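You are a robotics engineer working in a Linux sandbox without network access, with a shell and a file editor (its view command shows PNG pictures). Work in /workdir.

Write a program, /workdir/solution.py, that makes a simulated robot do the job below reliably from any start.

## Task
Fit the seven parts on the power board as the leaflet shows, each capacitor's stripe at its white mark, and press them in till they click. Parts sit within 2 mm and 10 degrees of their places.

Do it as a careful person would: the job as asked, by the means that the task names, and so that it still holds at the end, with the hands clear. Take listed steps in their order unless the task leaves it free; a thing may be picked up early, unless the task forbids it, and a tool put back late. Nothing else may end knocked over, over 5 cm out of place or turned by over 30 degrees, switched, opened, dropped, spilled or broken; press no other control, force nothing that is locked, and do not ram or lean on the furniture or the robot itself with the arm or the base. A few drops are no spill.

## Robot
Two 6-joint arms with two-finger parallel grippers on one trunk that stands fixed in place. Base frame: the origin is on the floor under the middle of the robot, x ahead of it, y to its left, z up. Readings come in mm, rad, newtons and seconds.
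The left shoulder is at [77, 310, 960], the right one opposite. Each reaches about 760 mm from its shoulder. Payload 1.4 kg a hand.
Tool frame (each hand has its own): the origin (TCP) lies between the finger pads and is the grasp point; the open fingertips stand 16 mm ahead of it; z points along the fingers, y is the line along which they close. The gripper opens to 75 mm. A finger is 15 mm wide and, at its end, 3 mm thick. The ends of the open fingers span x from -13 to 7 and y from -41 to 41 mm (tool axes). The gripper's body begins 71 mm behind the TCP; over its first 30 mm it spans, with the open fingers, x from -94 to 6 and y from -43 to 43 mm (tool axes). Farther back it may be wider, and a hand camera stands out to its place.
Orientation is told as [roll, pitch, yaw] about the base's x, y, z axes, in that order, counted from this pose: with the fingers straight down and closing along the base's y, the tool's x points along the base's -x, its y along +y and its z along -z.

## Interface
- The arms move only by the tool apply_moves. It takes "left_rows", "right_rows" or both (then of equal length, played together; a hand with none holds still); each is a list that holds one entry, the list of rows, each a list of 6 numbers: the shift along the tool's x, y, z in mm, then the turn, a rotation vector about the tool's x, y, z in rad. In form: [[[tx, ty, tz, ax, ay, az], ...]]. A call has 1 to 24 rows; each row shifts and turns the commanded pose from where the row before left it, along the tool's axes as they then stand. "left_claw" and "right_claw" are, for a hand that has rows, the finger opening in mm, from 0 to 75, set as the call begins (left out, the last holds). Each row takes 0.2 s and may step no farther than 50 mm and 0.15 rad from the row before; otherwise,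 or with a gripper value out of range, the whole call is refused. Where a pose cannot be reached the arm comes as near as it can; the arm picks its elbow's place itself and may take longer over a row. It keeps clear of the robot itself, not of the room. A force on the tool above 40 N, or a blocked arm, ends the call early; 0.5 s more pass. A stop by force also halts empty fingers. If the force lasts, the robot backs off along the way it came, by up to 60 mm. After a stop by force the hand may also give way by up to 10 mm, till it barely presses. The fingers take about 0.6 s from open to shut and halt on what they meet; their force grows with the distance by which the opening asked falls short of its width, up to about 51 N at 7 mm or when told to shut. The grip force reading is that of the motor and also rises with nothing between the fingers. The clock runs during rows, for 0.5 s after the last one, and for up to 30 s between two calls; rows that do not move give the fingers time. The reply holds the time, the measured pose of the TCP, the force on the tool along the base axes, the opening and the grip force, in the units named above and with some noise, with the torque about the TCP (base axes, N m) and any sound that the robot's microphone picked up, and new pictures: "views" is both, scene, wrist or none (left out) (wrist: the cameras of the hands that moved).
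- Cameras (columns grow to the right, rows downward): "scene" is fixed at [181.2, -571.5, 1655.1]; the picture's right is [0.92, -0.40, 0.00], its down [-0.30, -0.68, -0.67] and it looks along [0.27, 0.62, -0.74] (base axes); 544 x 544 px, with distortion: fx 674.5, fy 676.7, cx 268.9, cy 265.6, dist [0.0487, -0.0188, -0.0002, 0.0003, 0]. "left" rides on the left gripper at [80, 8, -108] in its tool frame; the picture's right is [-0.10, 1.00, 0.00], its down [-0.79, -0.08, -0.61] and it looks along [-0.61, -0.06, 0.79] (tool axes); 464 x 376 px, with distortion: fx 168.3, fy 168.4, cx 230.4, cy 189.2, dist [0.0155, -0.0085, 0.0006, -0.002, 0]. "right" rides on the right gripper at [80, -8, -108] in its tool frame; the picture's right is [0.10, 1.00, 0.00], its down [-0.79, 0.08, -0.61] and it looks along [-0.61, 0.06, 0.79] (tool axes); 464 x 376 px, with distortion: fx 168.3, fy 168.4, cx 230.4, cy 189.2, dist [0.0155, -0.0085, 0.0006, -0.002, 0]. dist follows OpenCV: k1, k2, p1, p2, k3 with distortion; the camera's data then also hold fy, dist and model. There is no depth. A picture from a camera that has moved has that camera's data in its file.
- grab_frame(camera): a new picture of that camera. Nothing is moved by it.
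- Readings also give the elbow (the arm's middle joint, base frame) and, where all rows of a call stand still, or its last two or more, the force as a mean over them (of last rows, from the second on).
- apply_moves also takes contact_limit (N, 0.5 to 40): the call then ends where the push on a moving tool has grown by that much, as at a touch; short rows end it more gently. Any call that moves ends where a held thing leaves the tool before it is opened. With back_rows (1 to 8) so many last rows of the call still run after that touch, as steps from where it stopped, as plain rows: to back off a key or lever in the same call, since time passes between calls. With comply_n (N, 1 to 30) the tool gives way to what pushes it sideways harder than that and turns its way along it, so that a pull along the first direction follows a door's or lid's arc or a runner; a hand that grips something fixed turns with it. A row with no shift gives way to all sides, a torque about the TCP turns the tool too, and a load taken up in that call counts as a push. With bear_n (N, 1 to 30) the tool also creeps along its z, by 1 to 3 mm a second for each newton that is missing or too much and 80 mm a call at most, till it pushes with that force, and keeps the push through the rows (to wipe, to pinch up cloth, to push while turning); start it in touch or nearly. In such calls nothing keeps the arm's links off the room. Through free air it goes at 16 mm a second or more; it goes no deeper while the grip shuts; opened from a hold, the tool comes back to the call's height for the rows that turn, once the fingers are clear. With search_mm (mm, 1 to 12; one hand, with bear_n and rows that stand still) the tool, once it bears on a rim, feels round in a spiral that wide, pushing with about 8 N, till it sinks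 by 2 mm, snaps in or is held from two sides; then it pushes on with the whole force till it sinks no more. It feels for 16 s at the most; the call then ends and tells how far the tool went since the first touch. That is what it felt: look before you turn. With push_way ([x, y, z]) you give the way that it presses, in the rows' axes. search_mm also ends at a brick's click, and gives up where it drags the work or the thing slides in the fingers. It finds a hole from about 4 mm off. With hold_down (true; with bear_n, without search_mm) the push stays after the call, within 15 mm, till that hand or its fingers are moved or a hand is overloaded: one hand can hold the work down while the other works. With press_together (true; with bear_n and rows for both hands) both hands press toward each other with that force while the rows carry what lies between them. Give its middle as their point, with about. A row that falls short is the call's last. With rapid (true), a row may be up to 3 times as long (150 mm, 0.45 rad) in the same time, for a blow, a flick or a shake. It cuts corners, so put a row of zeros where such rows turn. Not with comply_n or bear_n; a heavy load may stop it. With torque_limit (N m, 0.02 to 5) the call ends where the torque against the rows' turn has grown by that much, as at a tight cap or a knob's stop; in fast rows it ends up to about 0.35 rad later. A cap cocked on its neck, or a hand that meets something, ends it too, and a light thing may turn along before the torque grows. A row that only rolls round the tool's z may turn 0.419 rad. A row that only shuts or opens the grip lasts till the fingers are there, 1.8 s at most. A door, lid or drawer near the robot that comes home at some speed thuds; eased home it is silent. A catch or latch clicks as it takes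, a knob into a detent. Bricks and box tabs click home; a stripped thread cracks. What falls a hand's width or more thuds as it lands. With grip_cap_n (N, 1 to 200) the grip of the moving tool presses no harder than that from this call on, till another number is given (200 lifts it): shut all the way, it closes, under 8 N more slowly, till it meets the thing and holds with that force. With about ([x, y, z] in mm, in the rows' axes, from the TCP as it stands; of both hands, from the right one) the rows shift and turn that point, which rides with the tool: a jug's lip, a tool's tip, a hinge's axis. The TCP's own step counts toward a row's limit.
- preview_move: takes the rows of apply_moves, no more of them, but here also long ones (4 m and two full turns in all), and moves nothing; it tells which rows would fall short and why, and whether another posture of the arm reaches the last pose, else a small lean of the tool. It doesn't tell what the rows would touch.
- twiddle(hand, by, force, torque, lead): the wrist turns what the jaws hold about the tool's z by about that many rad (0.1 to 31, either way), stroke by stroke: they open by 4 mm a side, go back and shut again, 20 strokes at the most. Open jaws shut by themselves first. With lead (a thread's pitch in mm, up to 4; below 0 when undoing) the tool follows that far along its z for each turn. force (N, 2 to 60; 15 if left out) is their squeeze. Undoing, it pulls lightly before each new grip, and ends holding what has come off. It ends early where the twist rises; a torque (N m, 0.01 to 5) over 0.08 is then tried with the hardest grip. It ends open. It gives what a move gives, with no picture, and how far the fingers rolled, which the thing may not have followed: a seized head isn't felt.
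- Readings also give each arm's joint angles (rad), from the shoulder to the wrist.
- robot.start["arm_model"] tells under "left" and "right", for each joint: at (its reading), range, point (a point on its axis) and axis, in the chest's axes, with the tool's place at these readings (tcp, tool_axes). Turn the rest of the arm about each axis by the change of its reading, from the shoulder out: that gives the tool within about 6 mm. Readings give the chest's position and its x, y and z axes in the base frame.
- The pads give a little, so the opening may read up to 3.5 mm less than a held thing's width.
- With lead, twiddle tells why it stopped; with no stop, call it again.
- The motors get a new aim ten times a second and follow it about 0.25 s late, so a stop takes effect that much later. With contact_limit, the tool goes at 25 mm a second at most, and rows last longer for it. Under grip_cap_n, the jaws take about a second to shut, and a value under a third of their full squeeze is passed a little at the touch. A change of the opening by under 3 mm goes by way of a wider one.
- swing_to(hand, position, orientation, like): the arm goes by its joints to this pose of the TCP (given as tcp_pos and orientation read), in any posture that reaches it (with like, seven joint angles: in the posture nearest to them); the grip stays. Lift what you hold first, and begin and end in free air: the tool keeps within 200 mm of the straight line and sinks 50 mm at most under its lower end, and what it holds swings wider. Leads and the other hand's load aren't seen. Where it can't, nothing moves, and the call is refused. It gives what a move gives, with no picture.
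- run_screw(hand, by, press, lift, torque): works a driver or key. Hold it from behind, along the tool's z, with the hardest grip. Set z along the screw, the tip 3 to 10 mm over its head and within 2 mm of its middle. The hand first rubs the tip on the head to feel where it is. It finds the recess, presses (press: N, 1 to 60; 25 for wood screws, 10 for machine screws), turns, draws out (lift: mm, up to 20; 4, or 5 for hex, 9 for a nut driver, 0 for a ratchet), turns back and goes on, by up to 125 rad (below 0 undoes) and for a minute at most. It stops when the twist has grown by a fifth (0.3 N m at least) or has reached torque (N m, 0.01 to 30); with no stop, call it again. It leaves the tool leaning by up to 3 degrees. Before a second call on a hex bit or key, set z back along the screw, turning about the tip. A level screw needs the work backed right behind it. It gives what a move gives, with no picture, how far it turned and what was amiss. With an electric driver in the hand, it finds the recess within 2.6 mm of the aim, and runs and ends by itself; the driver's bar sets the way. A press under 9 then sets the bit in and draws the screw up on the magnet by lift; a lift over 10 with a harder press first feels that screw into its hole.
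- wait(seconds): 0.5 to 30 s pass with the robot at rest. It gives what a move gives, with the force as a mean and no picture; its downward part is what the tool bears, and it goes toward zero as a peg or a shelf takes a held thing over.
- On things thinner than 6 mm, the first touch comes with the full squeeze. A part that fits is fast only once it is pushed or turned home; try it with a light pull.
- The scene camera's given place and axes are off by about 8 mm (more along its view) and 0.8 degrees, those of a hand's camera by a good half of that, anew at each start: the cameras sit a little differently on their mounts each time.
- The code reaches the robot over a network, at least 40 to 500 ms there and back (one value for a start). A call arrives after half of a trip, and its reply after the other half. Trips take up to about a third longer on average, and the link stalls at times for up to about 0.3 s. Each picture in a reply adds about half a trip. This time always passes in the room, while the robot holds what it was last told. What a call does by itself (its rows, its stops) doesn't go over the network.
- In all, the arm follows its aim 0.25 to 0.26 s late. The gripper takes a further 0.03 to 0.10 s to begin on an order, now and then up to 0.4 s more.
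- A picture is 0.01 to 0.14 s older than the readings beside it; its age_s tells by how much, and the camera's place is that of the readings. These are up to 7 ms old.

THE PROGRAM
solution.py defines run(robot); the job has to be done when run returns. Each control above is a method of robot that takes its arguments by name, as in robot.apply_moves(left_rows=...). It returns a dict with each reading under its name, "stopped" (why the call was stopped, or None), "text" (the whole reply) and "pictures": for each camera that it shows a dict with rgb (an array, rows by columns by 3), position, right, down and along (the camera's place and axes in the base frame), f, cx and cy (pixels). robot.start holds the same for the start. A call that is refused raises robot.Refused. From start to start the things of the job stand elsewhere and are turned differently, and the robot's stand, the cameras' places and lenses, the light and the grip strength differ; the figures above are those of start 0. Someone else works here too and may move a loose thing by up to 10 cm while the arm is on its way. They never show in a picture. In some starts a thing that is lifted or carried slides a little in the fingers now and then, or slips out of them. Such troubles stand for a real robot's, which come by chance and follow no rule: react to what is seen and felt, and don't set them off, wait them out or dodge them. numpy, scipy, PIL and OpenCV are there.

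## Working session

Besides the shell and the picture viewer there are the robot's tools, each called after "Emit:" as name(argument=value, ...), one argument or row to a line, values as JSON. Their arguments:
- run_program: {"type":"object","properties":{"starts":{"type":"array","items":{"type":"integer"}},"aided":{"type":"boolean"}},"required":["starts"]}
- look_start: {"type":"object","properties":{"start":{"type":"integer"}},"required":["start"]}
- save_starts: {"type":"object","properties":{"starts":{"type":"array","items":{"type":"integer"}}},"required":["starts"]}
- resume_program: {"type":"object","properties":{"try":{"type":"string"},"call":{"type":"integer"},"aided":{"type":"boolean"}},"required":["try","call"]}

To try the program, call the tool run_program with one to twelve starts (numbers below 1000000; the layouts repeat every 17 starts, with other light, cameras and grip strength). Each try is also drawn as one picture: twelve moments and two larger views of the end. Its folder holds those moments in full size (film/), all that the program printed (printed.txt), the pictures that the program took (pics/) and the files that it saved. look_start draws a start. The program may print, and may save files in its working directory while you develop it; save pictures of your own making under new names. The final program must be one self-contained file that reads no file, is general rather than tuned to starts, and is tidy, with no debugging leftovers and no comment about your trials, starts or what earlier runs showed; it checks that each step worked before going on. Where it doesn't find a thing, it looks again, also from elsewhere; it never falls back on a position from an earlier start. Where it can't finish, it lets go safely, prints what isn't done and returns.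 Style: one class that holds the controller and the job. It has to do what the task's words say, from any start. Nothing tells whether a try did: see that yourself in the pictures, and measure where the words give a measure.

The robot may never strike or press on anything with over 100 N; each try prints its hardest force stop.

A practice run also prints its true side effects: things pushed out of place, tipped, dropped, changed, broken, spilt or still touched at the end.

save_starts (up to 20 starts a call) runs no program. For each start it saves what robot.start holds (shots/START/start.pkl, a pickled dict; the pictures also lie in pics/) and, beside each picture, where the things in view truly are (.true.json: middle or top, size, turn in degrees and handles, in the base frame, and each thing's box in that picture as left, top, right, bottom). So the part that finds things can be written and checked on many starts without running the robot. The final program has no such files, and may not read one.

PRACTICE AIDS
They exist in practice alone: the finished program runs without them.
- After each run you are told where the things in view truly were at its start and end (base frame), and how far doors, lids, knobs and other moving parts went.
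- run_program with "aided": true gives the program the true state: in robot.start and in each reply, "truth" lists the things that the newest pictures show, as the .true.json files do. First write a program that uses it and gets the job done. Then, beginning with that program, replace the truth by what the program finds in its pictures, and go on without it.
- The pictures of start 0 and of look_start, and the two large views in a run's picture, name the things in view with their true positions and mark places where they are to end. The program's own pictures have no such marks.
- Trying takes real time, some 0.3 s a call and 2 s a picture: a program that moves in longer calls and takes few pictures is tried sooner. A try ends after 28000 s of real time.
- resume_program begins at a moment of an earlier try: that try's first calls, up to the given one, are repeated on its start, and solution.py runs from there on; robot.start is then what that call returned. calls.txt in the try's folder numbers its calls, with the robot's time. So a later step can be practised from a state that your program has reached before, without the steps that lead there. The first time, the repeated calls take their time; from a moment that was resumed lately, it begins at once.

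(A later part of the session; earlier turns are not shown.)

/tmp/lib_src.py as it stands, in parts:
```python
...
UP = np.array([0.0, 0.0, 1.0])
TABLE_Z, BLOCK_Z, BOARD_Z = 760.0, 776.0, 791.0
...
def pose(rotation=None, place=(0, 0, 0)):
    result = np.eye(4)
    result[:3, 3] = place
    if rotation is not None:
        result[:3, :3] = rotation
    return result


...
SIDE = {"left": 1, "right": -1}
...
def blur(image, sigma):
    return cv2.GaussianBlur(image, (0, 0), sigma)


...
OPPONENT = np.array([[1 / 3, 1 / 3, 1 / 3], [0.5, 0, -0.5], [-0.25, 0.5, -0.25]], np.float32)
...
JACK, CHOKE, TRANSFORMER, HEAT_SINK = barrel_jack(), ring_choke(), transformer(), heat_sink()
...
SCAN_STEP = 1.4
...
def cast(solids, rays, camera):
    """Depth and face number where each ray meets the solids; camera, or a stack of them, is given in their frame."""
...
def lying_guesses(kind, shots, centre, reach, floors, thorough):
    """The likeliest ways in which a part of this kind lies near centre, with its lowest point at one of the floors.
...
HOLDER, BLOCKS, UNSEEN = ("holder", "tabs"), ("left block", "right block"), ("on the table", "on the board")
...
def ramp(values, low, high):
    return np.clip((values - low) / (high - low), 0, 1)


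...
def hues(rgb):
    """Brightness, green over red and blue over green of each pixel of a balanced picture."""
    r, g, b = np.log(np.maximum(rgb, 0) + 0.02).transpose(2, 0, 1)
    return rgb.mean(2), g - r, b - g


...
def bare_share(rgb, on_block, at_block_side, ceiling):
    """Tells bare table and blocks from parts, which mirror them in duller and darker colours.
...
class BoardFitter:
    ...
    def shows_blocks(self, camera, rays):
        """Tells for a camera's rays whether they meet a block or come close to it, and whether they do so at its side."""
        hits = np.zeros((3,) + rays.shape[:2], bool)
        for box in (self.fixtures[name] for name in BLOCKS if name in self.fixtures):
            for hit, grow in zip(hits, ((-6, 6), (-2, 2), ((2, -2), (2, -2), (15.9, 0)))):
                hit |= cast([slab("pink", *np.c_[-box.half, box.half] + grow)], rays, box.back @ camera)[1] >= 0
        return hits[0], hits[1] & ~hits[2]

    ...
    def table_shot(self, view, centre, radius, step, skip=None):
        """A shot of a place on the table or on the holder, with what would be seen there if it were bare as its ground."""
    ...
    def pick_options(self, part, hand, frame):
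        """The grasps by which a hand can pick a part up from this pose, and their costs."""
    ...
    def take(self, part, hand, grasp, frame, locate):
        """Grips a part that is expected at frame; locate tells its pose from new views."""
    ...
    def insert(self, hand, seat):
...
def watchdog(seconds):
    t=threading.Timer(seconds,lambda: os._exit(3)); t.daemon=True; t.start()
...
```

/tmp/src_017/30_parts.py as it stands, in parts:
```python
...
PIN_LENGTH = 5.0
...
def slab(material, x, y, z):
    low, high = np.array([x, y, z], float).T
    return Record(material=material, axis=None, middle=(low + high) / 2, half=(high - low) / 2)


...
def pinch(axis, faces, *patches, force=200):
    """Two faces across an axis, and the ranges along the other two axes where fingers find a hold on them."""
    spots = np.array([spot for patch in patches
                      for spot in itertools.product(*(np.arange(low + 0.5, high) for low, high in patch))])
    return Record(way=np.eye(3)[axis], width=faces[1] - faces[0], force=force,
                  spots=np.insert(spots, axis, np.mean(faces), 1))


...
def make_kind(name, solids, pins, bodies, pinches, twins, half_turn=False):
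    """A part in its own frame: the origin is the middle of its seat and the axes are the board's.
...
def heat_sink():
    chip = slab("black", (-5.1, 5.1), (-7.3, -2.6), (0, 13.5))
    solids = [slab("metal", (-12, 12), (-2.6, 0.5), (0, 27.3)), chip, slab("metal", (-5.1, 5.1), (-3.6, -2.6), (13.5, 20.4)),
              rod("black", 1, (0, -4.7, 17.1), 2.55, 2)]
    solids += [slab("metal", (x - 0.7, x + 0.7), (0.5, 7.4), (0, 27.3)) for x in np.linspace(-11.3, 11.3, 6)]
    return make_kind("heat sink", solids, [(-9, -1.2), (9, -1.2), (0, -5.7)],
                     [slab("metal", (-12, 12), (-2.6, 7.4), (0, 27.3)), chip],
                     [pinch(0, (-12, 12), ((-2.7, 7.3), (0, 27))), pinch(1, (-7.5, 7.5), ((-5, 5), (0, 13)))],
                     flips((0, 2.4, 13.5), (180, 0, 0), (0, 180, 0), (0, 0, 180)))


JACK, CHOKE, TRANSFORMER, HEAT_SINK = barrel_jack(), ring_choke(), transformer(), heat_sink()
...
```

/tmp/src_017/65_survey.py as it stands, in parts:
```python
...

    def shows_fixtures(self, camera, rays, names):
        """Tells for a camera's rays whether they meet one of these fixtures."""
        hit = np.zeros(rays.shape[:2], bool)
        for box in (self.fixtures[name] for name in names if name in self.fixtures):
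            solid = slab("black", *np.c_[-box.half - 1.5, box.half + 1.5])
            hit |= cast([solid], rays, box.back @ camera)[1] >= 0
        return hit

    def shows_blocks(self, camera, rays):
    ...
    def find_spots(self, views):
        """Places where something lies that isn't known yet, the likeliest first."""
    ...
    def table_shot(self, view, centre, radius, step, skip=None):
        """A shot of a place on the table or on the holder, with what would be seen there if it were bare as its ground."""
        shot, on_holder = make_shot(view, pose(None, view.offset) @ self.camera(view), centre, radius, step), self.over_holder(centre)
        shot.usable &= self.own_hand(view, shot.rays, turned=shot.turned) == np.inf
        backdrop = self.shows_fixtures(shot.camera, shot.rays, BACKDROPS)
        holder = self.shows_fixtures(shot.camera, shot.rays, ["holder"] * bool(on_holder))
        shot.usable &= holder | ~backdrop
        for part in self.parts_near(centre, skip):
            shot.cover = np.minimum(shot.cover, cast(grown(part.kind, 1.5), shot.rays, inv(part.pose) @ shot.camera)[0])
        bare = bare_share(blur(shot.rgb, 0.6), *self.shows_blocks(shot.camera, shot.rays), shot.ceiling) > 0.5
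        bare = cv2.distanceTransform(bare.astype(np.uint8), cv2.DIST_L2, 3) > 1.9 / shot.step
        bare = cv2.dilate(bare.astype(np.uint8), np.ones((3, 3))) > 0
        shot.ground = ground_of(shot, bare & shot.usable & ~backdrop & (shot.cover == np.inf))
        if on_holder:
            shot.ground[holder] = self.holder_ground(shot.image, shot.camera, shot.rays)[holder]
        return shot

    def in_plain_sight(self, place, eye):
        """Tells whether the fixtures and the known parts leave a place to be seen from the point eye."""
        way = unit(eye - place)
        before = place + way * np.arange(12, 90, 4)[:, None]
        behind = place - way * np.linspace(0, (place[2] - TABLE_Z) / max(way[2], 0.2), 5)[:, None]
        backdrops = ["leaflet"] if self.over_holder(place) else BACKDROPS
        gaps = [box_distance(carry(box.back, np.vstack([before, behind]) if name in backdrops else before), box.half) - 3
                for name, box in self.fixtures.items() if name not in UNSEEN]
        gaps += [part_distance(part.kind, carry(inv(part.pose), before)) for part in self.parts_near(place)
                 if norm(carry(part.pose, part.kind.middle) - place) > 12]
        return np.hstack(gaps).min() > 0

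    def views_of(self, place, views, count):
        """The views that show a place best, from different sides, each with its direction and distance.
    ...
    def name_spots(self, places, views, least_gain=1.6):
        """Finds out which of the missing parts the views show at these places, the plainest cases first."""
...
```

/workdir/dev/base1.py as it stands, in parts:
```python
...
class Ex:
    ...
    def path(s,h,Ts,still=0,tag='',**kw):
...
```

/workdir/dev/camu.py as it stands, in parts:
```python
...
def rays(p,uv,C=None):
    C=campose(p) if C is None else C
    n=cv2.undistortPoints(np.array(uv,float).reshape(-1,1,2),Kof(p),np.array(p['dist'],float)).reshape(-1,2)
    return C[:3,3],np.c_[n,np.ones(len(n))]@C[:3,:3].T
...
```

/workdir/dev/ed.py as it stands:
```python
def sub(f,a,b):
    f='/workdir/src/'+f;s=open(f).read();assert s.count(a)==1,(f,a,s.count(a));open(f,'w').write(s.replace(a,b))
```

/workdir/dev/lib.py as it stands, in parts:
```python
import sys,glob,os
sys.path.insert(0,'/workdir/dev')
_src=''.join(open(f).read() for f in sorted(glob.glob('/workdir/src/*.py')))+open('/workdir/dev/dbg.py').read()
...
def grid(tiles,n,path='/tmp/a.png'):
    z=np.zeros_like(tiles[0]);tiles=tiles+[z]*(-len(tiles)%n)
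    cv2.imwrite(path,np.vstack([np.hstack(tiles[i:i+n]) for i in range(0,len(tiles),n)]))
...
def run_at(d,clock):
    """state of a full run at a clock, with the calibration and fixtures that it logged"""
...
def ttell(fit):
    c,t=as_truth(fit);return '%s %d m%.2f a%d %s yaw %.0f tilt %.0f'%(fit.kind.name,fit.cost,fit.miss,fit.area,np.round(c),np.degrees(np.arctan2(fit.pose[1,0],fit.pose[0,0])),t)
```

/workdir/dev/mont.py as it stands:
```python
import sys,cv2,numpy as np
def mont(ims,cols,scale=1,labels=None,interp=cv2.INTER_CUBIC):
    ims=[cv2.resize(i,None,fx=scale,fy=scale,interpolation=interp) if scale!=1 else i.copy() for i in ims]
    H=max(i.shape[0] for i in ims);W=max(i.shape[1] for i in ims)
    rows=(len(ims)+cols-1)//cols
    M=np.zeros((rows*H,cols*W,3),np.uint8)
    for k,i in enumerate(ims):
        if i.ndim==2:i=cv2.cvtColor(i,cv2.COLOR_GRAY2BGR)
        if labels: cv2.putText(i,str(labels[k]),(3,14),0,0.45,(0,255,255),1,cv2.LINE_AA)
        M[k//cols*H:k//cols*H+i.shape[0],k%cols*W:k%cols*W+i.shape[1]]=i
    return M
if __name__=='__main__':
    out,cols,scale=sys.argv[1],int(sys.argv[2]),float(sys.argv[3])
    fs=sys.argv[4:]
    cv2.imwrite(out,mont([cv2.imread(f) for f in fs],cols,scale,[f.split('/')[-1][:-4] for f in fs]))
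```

View /tmp/a.png

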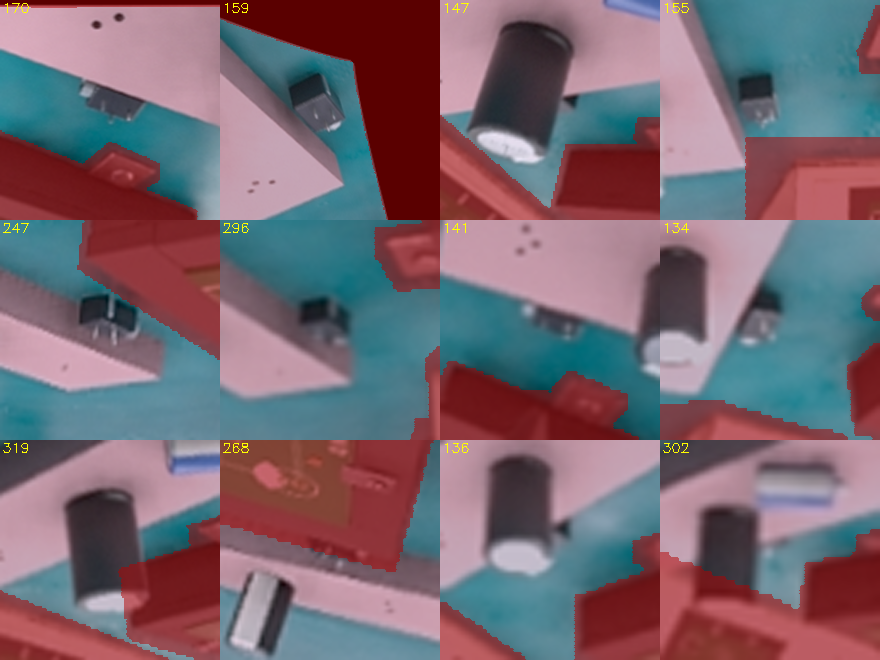

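```bash
cd /workdir; grep -v '^$' src/40_fit.py
```

```text
# ---------------------------------------------------------------- drawing a part and fitting it to pictures
NOISE = np.array([0.06, 0.035, 0.025], np.float32)
PICTURE_BLUR = 0.85
EVIDENCE = 0.15
SCAN_STEP = 1.4
SURE = 250.0
def ray_ways(rays, camera):
    r = camera[..., None, None, :3, :3].astype(np.float32)
    return [rays[..., 0] * r[..., k, 0] + rays[..., 1] * r[..., k, 1] + r[..., k, 2] for k in range(3)]
def cast(solids, rays, camera):
    """Depth and face number where each ray meets the solids; camera, or a stack of them, is given in their frame."""
    way = ray_ways(rays, camera)
    per = [1 / np.where(abs(w) < 1e-6, np.float32(1e-6), w) for w in way]
    span = [abs(p) for p in per]
    depth, label = np.full(way[0].shape, np.inf, np.float32), np.full(way[0].shape, -1, np.int16)
    for number, solid in enumerate(solids):
        offset = np.moveaxis(np.float32(solid.middle - camera[..., None, None, :3, 3]), -1, 0)
        half = solid.half.tolist()
        axes = range(3) if solid.axis is None else [solid.axis]
        enter = [offset[k] * per[k] - half[k] * span[k] for k in axes]
        leave = [near + 2 * half[k] * span[k] for near, k in zip(enter, axes)]
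        if solid.axis is not None:
            i, j = (k for k in range(3) if k != solid.axis)
            square = way[i] * way[i] + way[j] * way[j] + 1e-9
            aside = way[i] * offset[j] - way[j] * offset[i]
            inside = half[i] ** 2 * square - aside * aside
            middle, chord = (way[i] * offset[i] + way[j] * offset[j]) / square, np.sqrt(abs(inside)) / square
            chord = np.copysign(chord, inside)
            enter.append(middle - chord)
            leave.append(middle + chord)
        near = functools.reduce(np.maximum, enter)
        hit = (near < functools.reduce(np.minimum, leave)) & (near < depth) & (near > 0)
        face = (near == enter[1])[hit].astype(np.int16)
        if solid.axis is None:
            face[(near == enter[2])[hit]] = 2
        elif half[i] > 4:
            face += face * (3 * np.clip(aside[hit] / np.sqrt(square[hit]) / half[i] + 1, 0, 1.99)).astype(np.int16)
            if solid.stripe:
                x, y, z = ((near * way[k] - offset[k])[hit] for k in range(3))
                striped = (y * math.tan(solid.stripe) < -abs(x)) & (z > 0.01 - half[2])
                face[striped] = STRIPE + (face[striped] > 0)
        depth[hit], label[hit] = near[hit], face + number * FACES
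    return depth, label
def finger_depth(rays, camera, opening, grow):
    """Depth at which rays meet the fingers, grown by a margin; camera is given in the tool's frame."""
    way, depth = np.stack(ray_ways(rays, camera)), np.full(rays.shape[:2], np.inf, np.float32)
    for side, (thick, slope, front) in itertools.product((1, -1), ((4.9, 0.16, TIP_Z), (2.5, 0.42, -5))):
        planes = np.array([(1, 0, 0, FLAT_X), (0, 0, 1, front), (0, 0, -1, 100), (-0.72, 0, 0.69, 14.6),
                           (0, -side, 0, -opening / 2), (0, side, slope, opening / 2 + thick)])
        planes[:, 3] += grow * np.array([1, 1, 1, 1, 0.3, 1])
        rate = np.tensordot(planes[:, :3].astype(np.float32), way, 1)
        reach = np.float32(planes[:, 3] - planes[:, :3] @ camera[:3, 3])[:, None, None] / (rate + 1e-9)
        near, far = np.where(rate < 0, reach, 0).max(0), np.where(rate < 0, np.inf, reach).min(0)
        depth = np.where(near < far, np.minimum(depth, near), depth)
    return depth
def spread_over(image, known, sigma=1.5):
    """Fills in an image from its known pixels."""
    total = weight = 0
    known = known.astype(np.float32)
    for scale, share in ((1, 1), (2.5, 1e-2), (8, 1e-4)):
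        total = total + share * blur(image * known[..., None], sigma * scale)
        weight = weight + share * blur(known, sigma * scale)
    return (total + 1e-9 * image) / (weight[..., None] + 1e-9)
def ray_grid(half, f, factor=1):
    steps = ((np.arange((2 * half + 1) * factor) + 0.5) / factor - 0.5 - half) / f
    return np.dstack(np.meshgrid(steps, steps)).astype(np.float32)
def make_shot(view, camera, centre, radius, step):
    """What a camera at the same place would show that looks straight at a ball, with pixels of at least step mm."""
    local = (centre - camera[:3, 3]) @ camera[:3, :3]
    turned = pose(turn_between(UP, local))
    grain = norm(local) / view.lens.f * max(local[2] / norm(local), 0.4) ** 1.5
    step = max(step, 0.9 * grain)
    half, f = math.ceil(radius / step) + 2, norm(local) / step
    rays = ray_grid(half, f)
    pixels = project(view.lens, inv(turned), np.dstack([rays, np.ones(rays.shape[:2])])).reshape(rays.shape)
    smooth = 0.5 * math.sqrt(max((step / grain) ** 2 - 1, 0.1))
    rgb = cv2.remap(blur(balanced(view), smooth), pixels.astype(np.float32), None, cv2.INTER_CUBIC)
    return Record(view=view, camera=camera @ turned, turned=turned, f=f, half=half, step=step, rays=rays,
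                  fine=ray_grid(half, f, 2), rgb=rgb, image=rgb @ OPPONENT.T, ground=None, weight=min(step / grain, 1.5),
                  blur=math.hypot(PICTURE_BLUR, smooth) * grain / step, slip=0.7, shifted=np.zeros(3),
                  ceiling=255 / view.white, cover=np.full(rays.shape[:2], np.inf, np.float32),
                  usable=in_picture(view.lens, pixels, 1))
def ground_of(shot, known):
    """What a shot would show without the things in it, given the pixels that show bare ground."""
    filled = np.where(known[..., None], shot.image, spread_over(shot.image, known))
    return cv2.medianBlur(filled.astype(np.float32), 5)
def misfit(difference, spread=NOISE):
    return np.log1p(((difference / spread) ** 2).sum(-1) / 6)
def scan(kind, turns, shots, centre, offsets):
    """Rates a part in each of the turns with its middle at centre plus each of the offsets. More is better."""
    frames = np.array([pose(rotation, centre - rotation @ kind.middle) for rotation in turns])
    used, total = np.unique(kind.materials), 0
    for shot in shots:
        gains = []
        for colour, light, hue in (list(MATERIALS.values())[number] for number in used):
            spread = np.hypot(NOISE, (light, hue, 0.6 * hue))
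            lit, shaded = (misfit(shot.image - OPPONENT @ np.minimum(np.multiply(colour, share), shot.ceiling), spread)
                           for share in (1, 0.6))
            gains.append(misfit(shot.image - shot.ground) - np.minimum(lit + 0.15, shaded + 0.22))
        gains = np.clip(gains, -1, 1).astype(np.float32) * (shot.usable & (shot.cover == np.inf))
        size = min(math.ceil(kind.radius / shot.step), shot.half)
        label = cast(kind.solids, ray_grid(size, shot.f), inv(frames) @ shot.camera)[1]
        drawn = np.where(label < 0, -1, kind.materials[label])[:, None] == used[:, None, None]
        local = (centre + offsets - shot.camera[:3, 3]) @ shot.camera[:3, :3]
        moves = np.rint(local[..., :2] / local[..., 2:] * shot.f).astype(int)
        reach = abs(moves).max()
        rim = reach + size - shot.half
        gains = np.pad(gains, ((0, 0), (rim, rim), (rim, rim))) if rim >= 0 else gains[:, -rim:rim, -rim:rim]
        windows = np.lib.stride_tricks.sliding_window_view(gains, drawn.shape[1:]).reshape((2 * reach + 1) ** 2, -1)
        scores = drawn.reshape(len(frames), -1).astype(np.float32) @ windows.T
        cells = (moves[..., 1] + reach) * (2 * reach + 1) + moves[..., 0] + reach
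        total = total + shot.step ** 2 * np.take_along_axis(scores, np.broadcast_to(cells, (len(frames), cells.shape[-1])), 1)
    return total / len(shots)
def compare(kind, frame, shot, soften=0.0, slopes=True):
    """Draws a part into a shot with the colours that fit best. Gives the cost and its normal equations."""
    depth, label = cast(kind.solids, shot.fine, inv(frame) @ shot.camera)
    size = len(shot.rays)
    result = Record(cost=0.0, normal=np.zeros((6, 6)), pull=np.zeros(6), area=0, miss=1.0)
    present = np.bincount(label.ravel() + 1, minlength=1) > 0
    present[0] = True
    faces = np.flatnonzero(present[1:])
    if not len(faces):
        return result
    pixel = (np.arange(2 * size)[:, None] // 2 * size + np.arange(2 * size) // 2) * (len(faces) + 1)
    shares = np.bincount((pixel + np.cumsum(present)[label + 1] - 1).ravel(), minlength=size * size * (len(faces) + 1))
    shares = blur(shares.reshape(size, size, -1).astype(np.float32) / 4, math.hypot(shot.blur, soften))
    behind, shares = shares[..., :1], shares[..., 1:]
    depth = np.minimum(np.minimum(depth[::2, ::2], depth[1::2, 1::2]), np.minimum(depth[::2, 1::2], depth[1::2, ::2]))
    hidden = (shot.cover < depth) | (shot.cover < np.inf) & (behind[..., 0] > 0.1)
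    usable = blur((shot.usable & ~hidden).astype(np.float32), 0.5 + soften) > 0.85
    ground = shot.ground
    if ground is None:
        known = (behind[..., 0] > 0.98) & usable
        ground = np.where(known[..., None], shot.image, spread_over(shot.image, known))
    image, ground = (blur(a, soften) if soften else a for a in (shot.image, ground))
    near = usable & (behind[..., 0] < 0.99)
    if near.sum() < 10:
        return result
    share, wanted = shares[near], (image - behind * ground)[near]
    usual = np.minimum(kind.colours[faces], shot.ceiling) @ OPPONENT.T
    stiff = (6 + share.sum(0)[:, None] / 4) * (NOISE / kind.spreads[faces]) ** 2
    weight = np.ones(len(share), np.float32)
    for _ in range(2):
        gram, target = share.T @ (share * weight[:, None]), (share * weight[:, None]).T @ wanted
        systems = gram + stiff.T[:, :, None] * np.eye(len(faces))
        colours = np.linalg.solve(systems, (target + stiff * usual).T[..., None])[..., 0].T.astype(np.float32)
        miss = (wanted - share @ colours) / NOISE
        weight = 1 / (1 + (miss ** 2).sum(1) / 6)
    odd_colours = (stiff * ((colours - usual) / NOISE) ** 2).sum()
    result.cost = shot.weight * (6 * (-np.log(weight) - misfit((image - ground)[near])).sum() + odd_colours)
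    result.area, result.miss = near.sum(), float(-np.log(weight).mean())
    result.drawn = (shares @ colours + behind * ground, usable)  #DBG
    if slopes:
        gy, gx = ((a - b * ground)[near] * (shot.f / NOISE)
                  for a, b in zip(np.gradient(shares @ colours, axis=(0, 1)), np.gradient(1 - behind, axis=(0, 1))))
        solid = depth < np.inf
        z = (blur(np.where(solid, depth, 0), 1.0 + soften) / (blur(solid.astype(np.float32), 1.0 + soften) + 1e-12))[near]
        z = np.maximum(z, 20)[:, None]
        x, y = shot.rays[near].T[..., None]
        push = np.stack([gx / z, gy / z, -(gx * x + gy * y) / z], -1) @ shot.camera[:3, :3].T
        lever = carry(shot.camera, np.c_[x * z, y * z, z]) - carry(frame, kind.middle)
        slope = -np.concatenate([push, np.cross(lever[:, None], push)], -1)
        for k in range(3):
            weighted = slope[:, k] * weight[:, None]
            shared = share.T @ weighted
            result.normal += shot.weight * (slope[:, k].T @ weighted - shared.T @ np.linalg.solve(systems[k], shared))
            result.pull += shot.weight * weighted.T @ miss[:, k]
    return result
def nudged(kind, frame, step):
    """A part's pose after a small shift and a turn about its middle, both along the world's axes."""
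    middle = carry(frame, kind.middle)
    return pose(None, middle + step[:3]) @ pose(turn(step[3:])) @ pose(None, -middle) @ frame
def apart(kind, frame, other):
    """The step that takes a part from the pose other to the pose frame."""
    return np.r_[carry(frame, kind.middle) - carry(other, kind.middle), turn_of(frame[:3, :3] @ other[:3, :3].T)]
def trusting(*spreads):
    return np.diag(1 / np.square(spreads))
def refine(kind, frame, shots, prior, softens):
    """Fits a part's pose to shots, each of which may be off by its slip.
    prior tells, for a pose, the step by which it is off from what is expected and the information on that."""
    slips = np.array([shot.shifted for shot in shots])
    stiff = np.repeat([1 / shot.slip ** 2 for shot in shots], 3)
    for soften in softens:
        off, trust = prior(frame)
        normal, pull = np.diag(np.r_[[0.03] * 3, [6.0] * 3, stiff]), np.r_[-trust @ off, -stiff * slips.ravel()]
        normal[:6, :6] += trust
        for number, shot in enumerate(shots):
            fit = compare(kind, pose(None, slips[number]) @ frame, shot, soften)
            spread = np.c_[np.eye(6), np.kron(np.eye(len(shots))[number], np.eye(6, 3))]
            normal += EVIDENCE / (1 + soften ** 2) * spread.T @ fit.normal @ spread
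            pull += EVIDENCE / (1 + soften ** 2) * spread.T @ fit.pull
        step = np.linalg.solve(normal, pull)
        step *= 1.25 / max(1, norm(step[:3]) / 3, norm(step[3:6]) / 0.25)
        frame, slips = nudged(kind, frame, step[:6]), slips + step[6:].reshape(-1, 3)
    fits = [compare(kind, pose(None, slip) @ frame, shot, slopes=False) for slip, shot in zip(slips, shots)]
    (off, trust), area = prior(frame), sum(fit.area for fit in fits)
    return Record(kind=kind, pose=frame, slips=slips, spread=inv(normal)[:6, :6], area=area,
                  cost=EVIDENCE * sum(fit.cost for fit in fits) + off @ trust @ off + stiff @ slips.ravel() ** 2,
                  miss=sum(fit.miss * fit.area for fit in fits) / area if area else 9.0)
def resting(kind, frame):
    """The turn about a level axis by which a part is off from lying flat, and the heights it could lie at."""
    up = frame[2, :3]
    way = kind.rests[(kind.rests @ up).argmax()]
    if kind.round and abs(way[2]) < 0.5:
        way = unit(up * (1, 1, 0))
    above = ((kind.middle - kind.points) @ way).max()
    floors = [TABLE_Z, BLOCK_Z, BOARD_Z] + [BLOCK_Z - PIN_LENGTH, BOARD_Z - PIN_LENGTH] * bool(way[2] > 0.99)
    return turn_of(turn_between(UP, frame[:3, :3] @ way)), np.array(floors) + above
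def lying_prior(kind, tilt, drop):
    """Expects a part to lie flat on the table, a block or the board, but gives way where it plainly doesn't."""
    def prior(frame):
        lean, heights = resting(kind, frame)
        gaps = carry(frame, kind.middle)[2] - heights
        off = np.r_[0, 0, gaps[abs(gaps).argmin()], lean]
        lean_spread, drop_spread = math.hypot(tilt, norm(lean) / 4), math.hypot(drop, off[2] / 3)
        return off, trusting(1e3, 1e3, drop_spread, lean_spread, lean_spread, 1e3)
    return prior
def polished(fits, shots, tilt, drop):
    """Refines guesses at how a part lies. Gives the fits, the best first."""
    return sorted((refine(fit.kind, fit.pose, shots, lying_prior(fit.kind, tilt, drop), (0.8, 0, 0, 0)) for fit in fits),
                  key=lambda fit: fit.cost)
def holding_prior(kind, grip, slide, tilt, spin):
    """Expects a part near a pose in the hand; the fingers leave it free to slide and tilt between them."""
    spread = np.diag(np.square([slide, 0.6, slide, 0.012, tilt, 0.012]))
    spread[3:, 3:] += kind.round * spin ** 2 * np.outer(grip[:3, 2], grip[:3, 2])
    trust = inv(spread)
    return lambda frame: (apart(kind, frame, grip), trust)
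def standing_prior(kind, prior, board):
    """Adds to a prior that the part's pins stand on the board."""
    def standing(frame):
        off, trust = prior(frame)
        foot, up = carry(frame, kind.tips.mean(0)), board[:3, 2]
        slope = np.r_[up, np.cross(foot - carry(frame, kind.middle), up)] / 0.3
        both = trust + np.outer(slope, slope)
        return np.linalg.solve(both, trust @ off + slope * ((foot - board[:3, 3]) @ up) / 0.3), both
    return standing
def distinct(fits, count):
    """The best of the fits that differ from each other."""
    kept = []
    for fit in sorted(fits, key=lambda fit: fit.cost):
        if len(kept) < count and not any(alike(fit, other) for other in kept):
            kept.append(fit)
    return kept
def with_rivals(fits, count, share):
    """The best of the fits, and the best of each other kind of part that gains at least that share of what they do."""
    fits = distinct(fits, len(fits))
    return [fit for k, fit in enumerate(fits)
            if k < count or fit.cost < share * fits[0].cost and all(fit.kind is not other.kind for other in fits[:k])]
def alike(fit, other, angle=27 * DEG):
    if fit.kind is not other.kind:
        return False
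    steps = [apart(fit.kind, fit.pose @ pose(rot_z(spin)), other.pose) for spin in (0, math.pi)[:1 + fit.kind.half_turn]]
    return any(norm(step[:3]) < 7 and norm(step[3:]) < angle for step in steps)
def convincing(fits, gain, rivalry):
    """Tells whether the best fit explains enough for what it leaves unexplained, and more than other kinds of parts do."""
    best = fits[0]
    return (best.miss < 0.45 and best.cost < -gain * max(best.miss, 0.12) * best.area
            and all(fit.kind is best.kind or fit.cost > rivalry * best.cost for fit in fits))
def weigh(part, fits):
    """Gives the best of the fits, and keeps all that come near it as the ways in which the part may be turned."""
    fits = distinct(fits, 6)
    best = fits[0]
    part.ways = [Record(turn=inv(best.pose) @ fit.pose, cost=fit.cost - best.cost)
                 for fit in fits if fit.kind is best.kind and fit.cost < best.cost + SURE]
    return best
def lined_up(kind, frame, shot, reach):
    """The shift across a shot's line of sight, by up to reach, at which a part fits it best."""
    steps = np.linspace(-reach, reach, 5)
    moves = [shot.camera[:3, :2] @ step for step in itertools.product(steps, steps) if norm(step) < 1.2 * reach]
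    return min(moves, key=lambda move: (move @ move) / shot.slip ** 2
               + EVIDENCE * compare(kind, pose(None, move) @ frame, shot, 1.0, slopes=False).cost)
def lying_guesses(kind, shots, centre, reach, floors, thorough):
    """The likeliest ways in which a part of this kind lies near centre, with its lowest point at one of the floors.
    A thorough list is longer, and holds the best guess for each face that the part can rest on."""
    ways = list(kind.rests)
    if kind.round:
        ways = [UP, -UP] + [rot_z(spin * DEG) @ (1, 0, 0) for spin in range(0, 360, 60)]
    turns = np.array([rot_z(yaw * DEG) @ turn_between(way, UP) for way in ways for yaw in range(0, 360, 20)])
    steps = np.arange(-reach, reach + 0.1, SCAN_STEP)
    level = np.array([(x, y, 0) for x in steps for y in steps if math.hypot(x, y) <= reach])
    heights = ((kind.middle - kind.points) @ turns[:, 2].T).max(0)[:, None] + floors
    offsets = (level + (heights - centre[2])[..., None, None] * UP).reshape(len(turns), -1, 3)
    scores = scan(kind, turns, shots, centre, offsets)
    guesses = [Record(kind=kind, cost=-row.max(), pose=pose(rotation, centre + moves[row.argmax()] - rotation @ kind.middle))
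               for rotation, moves, row in zip(turns, offsets, scores)]
    if thorough:
        return distinct(distinct(guesses, 10) + [distinct(guesses[k:k + 18], 1)[0] for k in range(0, len(turns), 18)], 20)
    return distinct([guess for guess in guesses if -guess.cost > max(0.6 * scores.max(), 5)], 5)
```

```bash
cd /workdir; cat > /tmp/e1.py <<'E'
import sys;sys.path.insert(0,'/workdir/dev')
from ed import sub
sub('65_survey.py','''        shot.usable &= holder | ~backdrop
''','''        shot.usable &= holder | ~backdrop
        if centre[2] < BLOCK_Z:
            shot.usable &= self.fixture_depth(shot.camera, shot.rays, BLOCKS) > shot.f * shot.step - 3
''')
sub('65_survey.py','''    def shows_fixtures(self, camera, rays, names):
        """Tells for a camera's rays whether they meet one of these fixtures."""
        hit = np.zeros(rays.shape[:2], bool)
        for box in (self.fixtures[name] for name in names if name in self.fixtures):
            solid = slab("black", *np.c_[-box.half - 1.5, box.half + 1.5])
            hit |= cast([solid], rays, box.back @ camera)[1] >= 0
        return hit
''','''    def fixture_depth(self, camera, rays, names):
        """Depth at which a camera's rays meet one of these fixtures."""
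        depth = np.full(rays.shape[:2], np.inf, np.float32)
        for box in (self.fixtures[name] for name in names if name in self.fixtures):
            solid = slab("black", *np.c_[-box.half - 1.5, box.half + 1.5])
            depth = np.minimum(depth, cast([solid], rays, box.back @ camera)[0])
        return depth

    def shows_fixtures(self, camera, rays, names):
        return self.fixture_depth(camera, rays, names) < np.inf
''')
sub('65_survey.py','''        before = place + way * np.arange(12, 90, 4)[:, None]
''','''        before = place - 5 * UP + way * np.arange(12, 90, 4)[:, None]
''')
sub('30_parts.py','''    return make_kind("heat sink", solids, [(-9, -1.2), (9, -1.2), (0, -5.7)],
                     [slab("metal", (-12, 12), (-2.6, 7.4), (0, 27.3)), chip],
                     [pinch(0, (-12, 12), ((-2.7, 7.3), (0, 27))), pinch(1, (-7.5, 7.5), ((-5, 5), (0, 13)))],
''','''    pins = [(-9, -1.2), (9, -1.2), (0, -5.7)]
    return make_kind("heat sink", solids, pins, [slab("metal", (-12, 12), (-2.6, 7.4), (0, 27.3)), chip],
                     [pinch(0, (-12, 12), ((-2.7, 7.3), (0, 27))), pinch(1, (-7.5, 7.5), ((-5, 5), (0, 13))),
                      pinch(2, (-PIN_LENGTH, 27), *(((x - 2, x + 1.9), (y - 1.5, y + 1.4)) for x, y in pins), force=15)],
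''')
E
python3 /tmp/e1.py; cat > /tmp/c2.py <<'E'
exec(open('/workdir/dev/lib.py').read())
watchdog(300)
d='/workdir/runs/017_start1758'
f=run_at(d,171)
views=[v for v in f.V if v.clock and v.clock>85]
f.log=lambda *a:print(*a)
f.reply['truth']=[t for v in views for t in v.truth or []]
sp=f.find_spots(views);f.name_spots(sp,views)
place=np.array([470,-90,772.])
for v,way,dist in f.views_of(place,views,4): print(v.clock,way,dist)
for d,clock in (('1753',743),('1764',1086)):
    f=run_at('/workdir/runs/017_start'+d,clock);f.log=lambda *a:print(*a)
    part=[p for p in f.parts if p.kind is HEAT_SINK][0];part.pose=pickle.load(open('/tmp/hs_%s.pkl'%d,'rb'))
    options={hand:f.pick_options(part,hand,part.pose) for hand in SIDE}
    print({h:len(o[0]) for h,o in options.items()})
    plan=f.plan(part,options,True);g=options[plan.hand][0][plan.number]
    print(plan.cost,plan.hand,g['width'],g['area'],(part.pose@g['tool'])[:3],options[plan.hand][1][plan.number],None if plan.take is None else (plan.take['width'],plan.take['area']))
E
OMP_NUM_THREADS=1 timeout 350 python3 /tmp/c2.py | cut -c1-250
```

```text
spot [318. 240. 784.] [('transformer', -16243, np.float64(0.18), 9481), ('transformer', -16059, np.float64(0.19), 9483), ('ring choke', -6407, np.float64(0.79), 6083)]
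NAMED transformer vs [5.2 0.5 0.8] yaw -100/-100 tilt 0/0 [0, 183]
  again [('ring choke', -6176, np.float64(0.22)), ('ring choke', -6193, np.float64(0.22))] [[0.0, 0.0, 0.0], [-1.0, -0.0, -0.0], [0.0, 0.0, 0.0], [0.0, 0.0, 0.0]]
spot [268. 240. 784.] [('ring choke', -6193, np.float64(0.22), 5493), ('ring choke', -4739, np.float64(0.38), 5308), ('ring choke', -4044, np.float64(0.43), 5108), ('ring choke', -4025, np.float64(0.39), 5545)]
NAMED ring choke vs [4.8 0.3 0.8] yaw -28/153 tilt 96/95 [0]
spot [380. 232. 784.] [('heat sink', -4307, np.float64(0.15), 5526), ('heat sink', -3341, np.float64(0.28), 5395), ('heat sink', -3294, np.float64(0.27), 5497), ('barrel jack', -2647, np.float64(0.33), 3139)]
NAMED heat sink vs [5.2 0.4 0.3] yaw -99/-100 tilt 0/0 [0]
spot [ 444. -138.  784.] [('large capacitor', -9312, np.float64(0.09), 7163), ('large capacitor', -8773, np.float64(0.12), 7216), ('large capacitor', -8240, np.float64(0.13), 7199)]
NAMED large capacitor vs [ 5.4 -0.2 -0.1] yaw -170/-170 tilt 0/0 [0]
spot [ 398. -162.  784.] [('small capacitor', -3265, np.float64(0.14), 3276), ('small capacitor', -3140, np.float64(0.15), 3299), ('small capacitor', -3130, np.float64(0.17), 3287)]
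NAMED small capacitor vs [ 6.  -0.5  1.4] yaw -125/-125 tilt 90/90 [0, 125, 135]
spot [ 352. -154.  784.] [('small capacitor', -3750, np.float64(0.13), 3559), ('small capacitor', -3413, np.float64(0.19), 3547), ('small capacitor', -3304, np.float64(0.21), 3566), ('small capacitor', -3015, np.float64(0.24), 3575)]
NAMED small capacitor vs [ 6.1 -0.9  0.6] yaw -81/-80 tilt 1/0 [0]
spot [396. 192. 772.] []
spot [ 258. -456.  772.] []
spot [ 278. -446.  772.] []
spot [ 248. -436.  772.] []
spot [470. -90. 772.] []
spot [ 280. -468.  772.] []
170.6 [ 0.39 -0.65  0.65] 145.41514112341554
159.2 [-0.81  0.06  0.59] 153.10661258600277
155.7 [-0.91 -0.09  0.4 ] 240.14488959157262
141.0 [ 0.18 -0.71  0.68] 280.4445286504391
{'left': 32, 'right': 0}
15.108594063603878 left 32.0 19.185902223234827 [[ -0.86  -0.13   0.49 611.3 ]
 [ -0.12   0.99   0.07 166.75]
 [ -0.5    0.    -0.87 796.11]] 3.6085940636038787 None
{'left': 11, 'right': 0}
17.574813516936217 left 32.0 19.500384757729336 [[ -0.35  -0.92   0.19 496.13]
 [ -0.81   0.4    0.43 369.16]
 [ -0.47  -0.    -0.88 777.6 ]] 6.074813516936218 None
```

```bash
cd /workdir; cat > /tmp/c3.py <<'E'
exec(open('/workdir/dev/lib.py').read())
watchdog(300)
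d='/workdir/runs/017_start1758'
f=run_at(d,171)
views=[v for v in f.V if v.clock and v.clock>85]
place=np.array([470,-90,772.])
vs=[v for v,_,_ in f.views_of(place,views,4)]
shots=[f.table_shot(v,place,38,SCAN_STEP) for v in vs]
T=[]
back=inv(OPPONENT).T
for s in shots:
    raw=cv2.resize((255*np.clip(s.rgb,0,1)[...,::-1]**.7).astype(np.uint8),(220,220),interpolation=cv2.INTER_CUBIC)
    u=cv2.resize(s.usable.astype(np.uint8),(220,220))>0;b=raw.copy();b[~u]=b[~u]//2+np.uint8([0,0,90]);T+=[b]
for s in shots:
    T+=[cv2.resize((255*np.clip(s.ground@back,0,1)[...,::-1]**.7).astype(np.uint8),(220,220),interpolation=cv2.INTER_CUBIC)]
grid(T,4)
floors=np.array((TABLE_Z, BLOCK_Z - PIN_LENGTH, BLOCK_Z))
for S in [shots]+[[s] for s in shots]:
    print([(round(g.cost),ttell(Record(**vars(g),miss=0,area=0))) for g in lying_guesses(JACK,S,place,12,floors,True)[:2]])
print(JACK.rests)
E
OMP_NUM_THREADS=1 timeout 350 python3 /tmp/c3.py | cut -c1-250
```

```text
[(1, 'barrel jack 0 m0.00 a0 [ 466. -100.  766.] yaw -100 tilt 38'), (3, 'barrel jack 3 m0.00 a0 [468. -99. 766.] yaw 80 tilt 38')]
[(-19, 'barrel jack -18 m0.00 a0 [469. -94. 768.] yaw 66 tilt 180'), (-18, 'barrel jack -17 m0.00 a0 [472. -98. 768.] yaw 65 tilt 33')]
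[(7, 'barrel jack 7 m0.00 a0 [469. -94. 768.] yaw -5 tilt 39'), (14, 'barrel jack 13 m0.00 a0 [467. -96. 769.] yaw 174 tilt 35')]
[(-16, 'barrel jack -15 m0.00 a0 [466. -99. 768.] yaw 106 tilt 180'), (-16, 'barrel jack -15 m0.00 a0 [ 468. -101.  768.] yaw 6 tilt 180')]
[(-20, 'barrel jack -19 m0.00 a0 [465. -94. 768.] yaw 5 tilt 33'), (-18, 'barrel jack -18 m0.00 a0 [463. -97. 769.] yaw 174 tilt 35')]
[[ 0.    0.    1.  ]
 [ 0.   -0.   -1.  ]
 [ 0.   -1.    0.  ]
 [ 0.    1.    0.  ]
 [-0.   -0.62  0.79]
 [-0.59 -0.2   0.78]
 [-0.36  0.4   0.84]
 [ 1.    0.    0.  ]
 [-1.   -0.    0.  ]
 [ 0.38  0.43  0.82]
 [ 0.81 -0.    0.58]]
```

View /tmp/a.png

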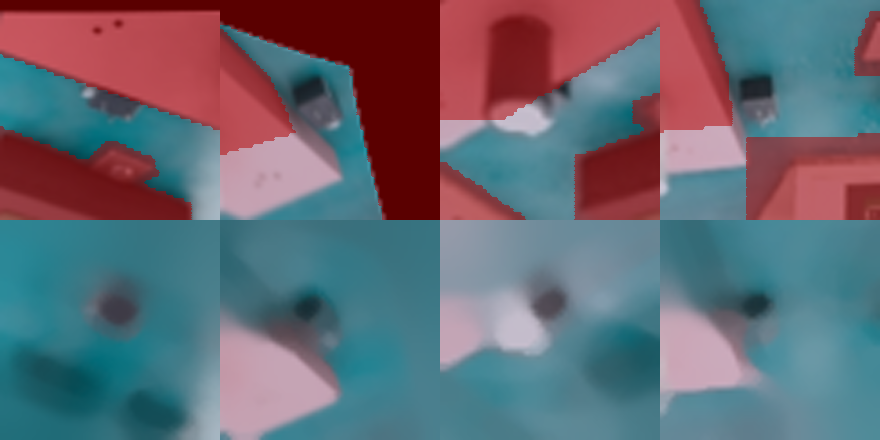

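```bash
cd /workdir; grep -v '^$' src/45_map.py
```

```text
# ---------------------------------------------------------------- maps of the table
HOLDER, BLOCKS, UNSEEN = ("holder", "tabs"), ("left block", "right block"), ("on the table", "on the board")
BACKDROPS = HOLDER + ("leaflet",)
# Where the hands never go: to the conveyor behind the table, the upright at its far right and the trays at its far left.
SURROUNDINGS = dict(conveyor=fixture(shift(1065, 0, 1000), (300, 1200, 700)),
                    upright=fixture(shift(1010, -730, 1000), (300, 410, 700)),
                    trays=fixture(shift(800, 860, TABLE_Z), (300, 400, 90)))
MAP_STEP = 2.0
MAP_X, MAP_Y = np.arange(170, 860, MAP_STEP), np.arange(-520, 520, MAP_STEP)
HOLDER_X, HOLDER_Y = np.arange(-82.0, 83), np.arange(-57.0, 58)
def ramp(values, low, high):
    return np.clip((values - low) / (high - low), 0, 1)
def white_of(rgb, usual):
    """The pixel values that white would have, judged by the pink of the blocks; usual if they aren't in view."""
    small = cv2.resize(rgb, None, fx=0.5, fy=0.5, interpolation=cv2.INTER_AREA)
    r, g, b = np.log(small + 4.0).transpose(2, 0, 1)
    pink = ((r + b) / 2 - g > 0.12) & (abs(r - b - 0.15) < 0.5) & (g > 4.1)
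    pixels = small[cv2.erode(pink.astype(np.uint8), np.ones((3, 3))) > 0].astype(float)
    if len(pixels) < 40:
        return usual
    return np.median(pixels[pixels[:, 1] >= np.median(pixels[:, 1])], 0) / MATERIALS["pink"][0]
def smoothed(view):
    return blur(balanced(view), 0.6)
def hues(rgb):
    """Brightness, green over red and blue over green of each pixel of a balanced picture."""
    r, g, b = np.log(np.maximum(rgb, 0) + 0.02).transpose(2, 0, 1)
    return rgb.mean(2), g - r, b - g
def teal_share(view):
    light, green, blue = hues(smoothed(view))
    return (ramp(green, 0.1, 0.2) * ramp(blue, -0.2, -0.1) * ramp(blue - 0.15 * green, 0.34, 0.24)
            * ramp(light, 0.05, 0.1))
def pink_share(view):
    light, green, blue = hues(smoothed(view))
    return ramp(green, -0.12, -0.2) * ramp(blue, -0.08, 0.0) * ramp(blue, 0.45, 0.35) * ramp(light, 0.12, 0.2)
def bare_share(rgb, on_block, at_block_side, ceiling):
    """Tells bare table and blocks from parts, which mirror them in duller and darker colours.
    ceiling is the brightest colour that the camera can tell; blocks that reach it are bare wherever they do."""
    light, green, blue = hues(rgb)
    table = ramp(green - np.interp(light, (0.2, 0.42), (0.48, 0.07)), -0.06, 0.06) * ramp(abs(blue - 0.14), 0.14, 0.08)
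    top = ramp(abs(green + 0.34), 0.1, 0.06) * ramp(abs(blue - 0.13), 0.09, 0.06) * ramp(light, 0.2, 0.27)
    side = ramp(green, -0.09, -0.15) * ramp(abs(blue - 0.16), 0.13, 0.09) * ramp(light, 0.07, 0.11)
    glaring = ramp((rgb / ceiling).max(2), 0.9, 0.96) * ramp(rgb[..., 2] / ceiling[2], 0.6, 0.7) * (ceiling[0] < 0.8)
    return np.max([table, np.where(at_block_side, side, top), glaring * on_block], 0)
def board_share(view):
    _, green, blue = hues(smoothed(view))
    return ramp(green, 0.05, 0.15) * ramp(blue, -0.1, -0.2)
def paper_share(view):
    light, green, blue = hues(smoothed(view))
    return ramp(light, 0.36, 0.48) * ramp(abs(green), 0.2, 0.12) * ramp(abs(blue), 0.25, 0.15)
def mean_seen(maps):
    return (np.nansum(maps, 0) / np.maximum(np.isfinite(maps).sum(0), 1)).astype(np.float32)
def best_box(evidence, length, width, yaws, rims=(10, 10, 10)):
    """The rectangle of a map that holds the most evidence against that on its rims (front, back, ends).
    Gives its contrast and its pose, whose y runs along its length."""
    def mean_over(image, along, across, offset=0.0):
        size = round(along / MAP_STEP / 2) * 2 + 1, round(across / MAP_STEP / 2) * 2 + 1
        total = cv2.boxFilter(image, -1, size[::-1], normalize=False, borderType=cv2.BORDER_CONSTANT)
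        return np.roll(total, -round(offset / MAP_STEP), 1), size[0] * size[1]
    front, back, ends = rims
    middle, best = np.array([len(MAP_X) - 1, len(MAP_Y) - 1]) / 2, (-1.0, None)
    for yaw in yaws:
        spin = rot_z(yaw)[:2, :2]
        warp = np.c_[spin, middle - spin @ (middle + (100, 0))]
        turned = cv2.warpAffine(evidence, warp, (len(MAP_X) + 200, len(MAP_Y)), flags=cv2.INTER_LINEAR | cv2.WARP_INVERSE_MAP)
        inner, cells = mean_over(turned, length, width)
        outer, more = mean_over(turned, length + 2 * ends, width + front + back, (back - front) / 2)
        score = inner / cells - (outer - inner) / (more - cells)
        row, column = np.unravel_index(score.argmax(), score.shape)
        if score.max() > best[0]:
            x, y = warp @ (column, row, 1) * MAP_STEP + (MAP_X[0], MAP_Y[0])
            best = (score.max(), pose(rot_z(yaw), (x, y, TABLE_Z)))
    return best
def map_points(height=TABLE_Z):
    x, y = np.meshgrid(MAP_X, MAP_Y)
    return np.dstack([x, y, np.full(x.shape, height)])
def peaks(taken, count):
    """The cells of a map in which the most is taken up, some way apart."""
    ground, cells = map_points(), []
    while len(cells) < count and taken.max() > 0.25:
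        cells.append(np.unravel_index(taken.argmax(), taken.shape))
        taken = taken * (norm(ground - ground[cells[-1]], axis=2) > 22)
    return cells
```

```bash
cd /workdir; cat > /tmp/c3.py <<'E'
exec(open('/workdir/dev/lib.py').read())
watchdog(300)
d='/workdir/runs/017_start1758'
f=run_at(d,171)
views=[v for v in f.V if v.clock and v.clock>85]
place=np.array([470,-95,768.])
vs=[v for v in views if int(v.clock) in (170,159,155)]
T=[];N=240
up=lambda a,i=cv2.INTER_NEAREST:cv2.resize(a,(N,N),interpolation=i)
for v in vs:
    s=f.table_shot(v,place,26,.8);rgb=blur(s.rgb,.6)
    on,side=f.shows_blocks(s.camera,s.rays);light,green,blue=hues(rgb)
    T+=[up((255*np.clip(s.rgb,0,1)[...,::-1]**.7).astype(np.uint8),cv2.INTER_CUBIC)]
    b=bare_share(rgb,on,side,s.ceiling)
    T+=[up(np.dstack([255*b,255*b,255*np.maximum(b,side*.5)]).astype(np.uint8))]
    T+=[up(cv2.applyColorMap(np.uint8(255*ramp(green,-.4,.1)),cv2.COLORMAP_JET)),up(cv2.applyColorMap(np.uint8(255*ramp(light,0,.5)),cv2.COLORMAP_JET))]
    print(v.white,s.ceiling)
grid(T,4)
E
OMP_NUM_THREADS=1 timeout 350 python3 /tmp/c3.py | cut -c1-250
```

```text
[352.94 370.83 334.55] [0.72 0.69 0.76]
[367.65 387.5  349.09] [0.69 0.66 0.73]
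[258.82 266.67 241.82] [0.99 0.96 1.05]
```

View /tmp/a.png

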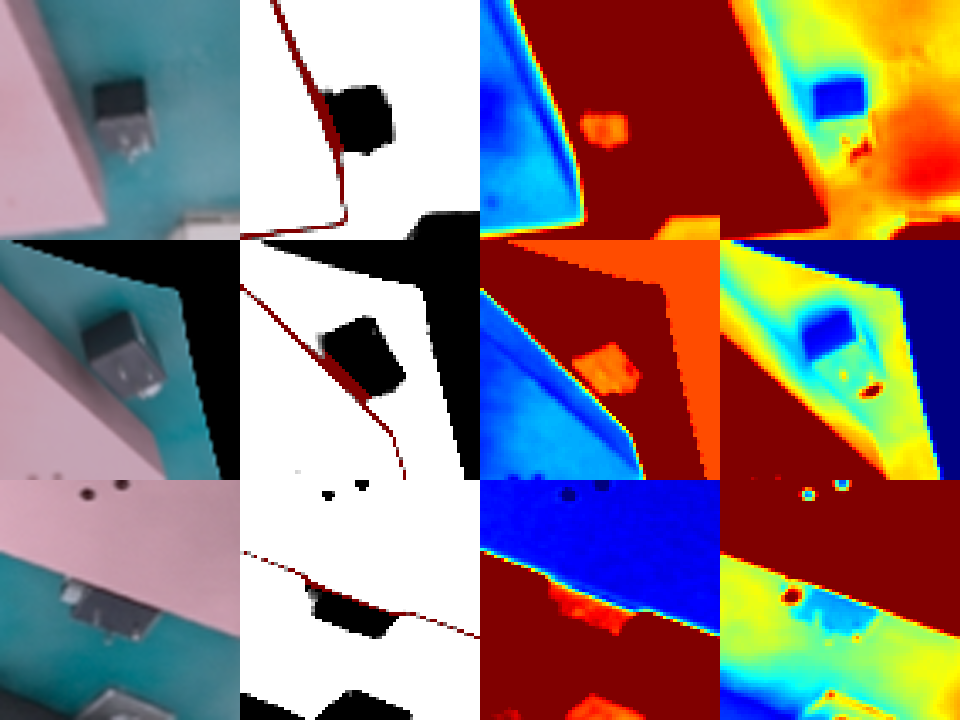

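```bash
cd /workdir; cat > /tmp/c3.py <<'E'
exec(open('/workdir/dev/lib.py').read())
watchdog(300)
d='/workdir/runs/017_start1758'
f=run_at(d,171)
views=[v for v in f.V if v.clock and v.clock>85]
place=np.array([470,-90,772.])
vs=[v for v,_,_ in f.views_of(place,views,4)]
T=[];N=220;back=inv(OPPONENT).T
up=lambda a,i=cv2.INTER_NEAREST:cv2.resize(a,(N,N),interpolation=i)
og=ground_of
def spy(shot,known):
    shot.known=known;return og(shot,known)
ground_of=spy
for v in vs:
    s=f.table_shot(v,place,38,SCAN_STEP);print(v.clock,s.step,s.rays.shape)
    T+=[up((255*np.clip(s.rgb,0,1)[...,::-1]**.7).astype(np.uint8))]
    T+=[up((255*np.clip(s.rgb*s.known[...,None],0,1)[...,::-1]**.7).astype(np.uint8))]
    T+=[up((255*np.clip(s.ground@back,0,1)[...,::-1]**.7).astype(np.uint8))]
grid(T,6)
E
OMP_NUM_THREADS=1 timeout 350 python3 /tmp/c3.py | cut -c1-250; grep -n -A6 "^def blur" src/10_cam.py
```

```text
170.6 1.4 (61, 61, 2)
159.2 1.4 (61, 61, 2)
136.9 1.5138002192345659 (57, 57, 2)
155.7 1.4 (61, 61, 2)
3:def blur(image, sigma):
4-    return cv2.GaussianBlur(image, (0, 0), sigma)
5-
6-
7-def make_lens(picture):
8-    """A camera's inner data, with the ray of every pixel."""
9-    matrix = np.array([[picture["f"], 0, picture["cx"]], [0, picture["fy"], picture["cy"]], [0, 0, 1.0]])
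```

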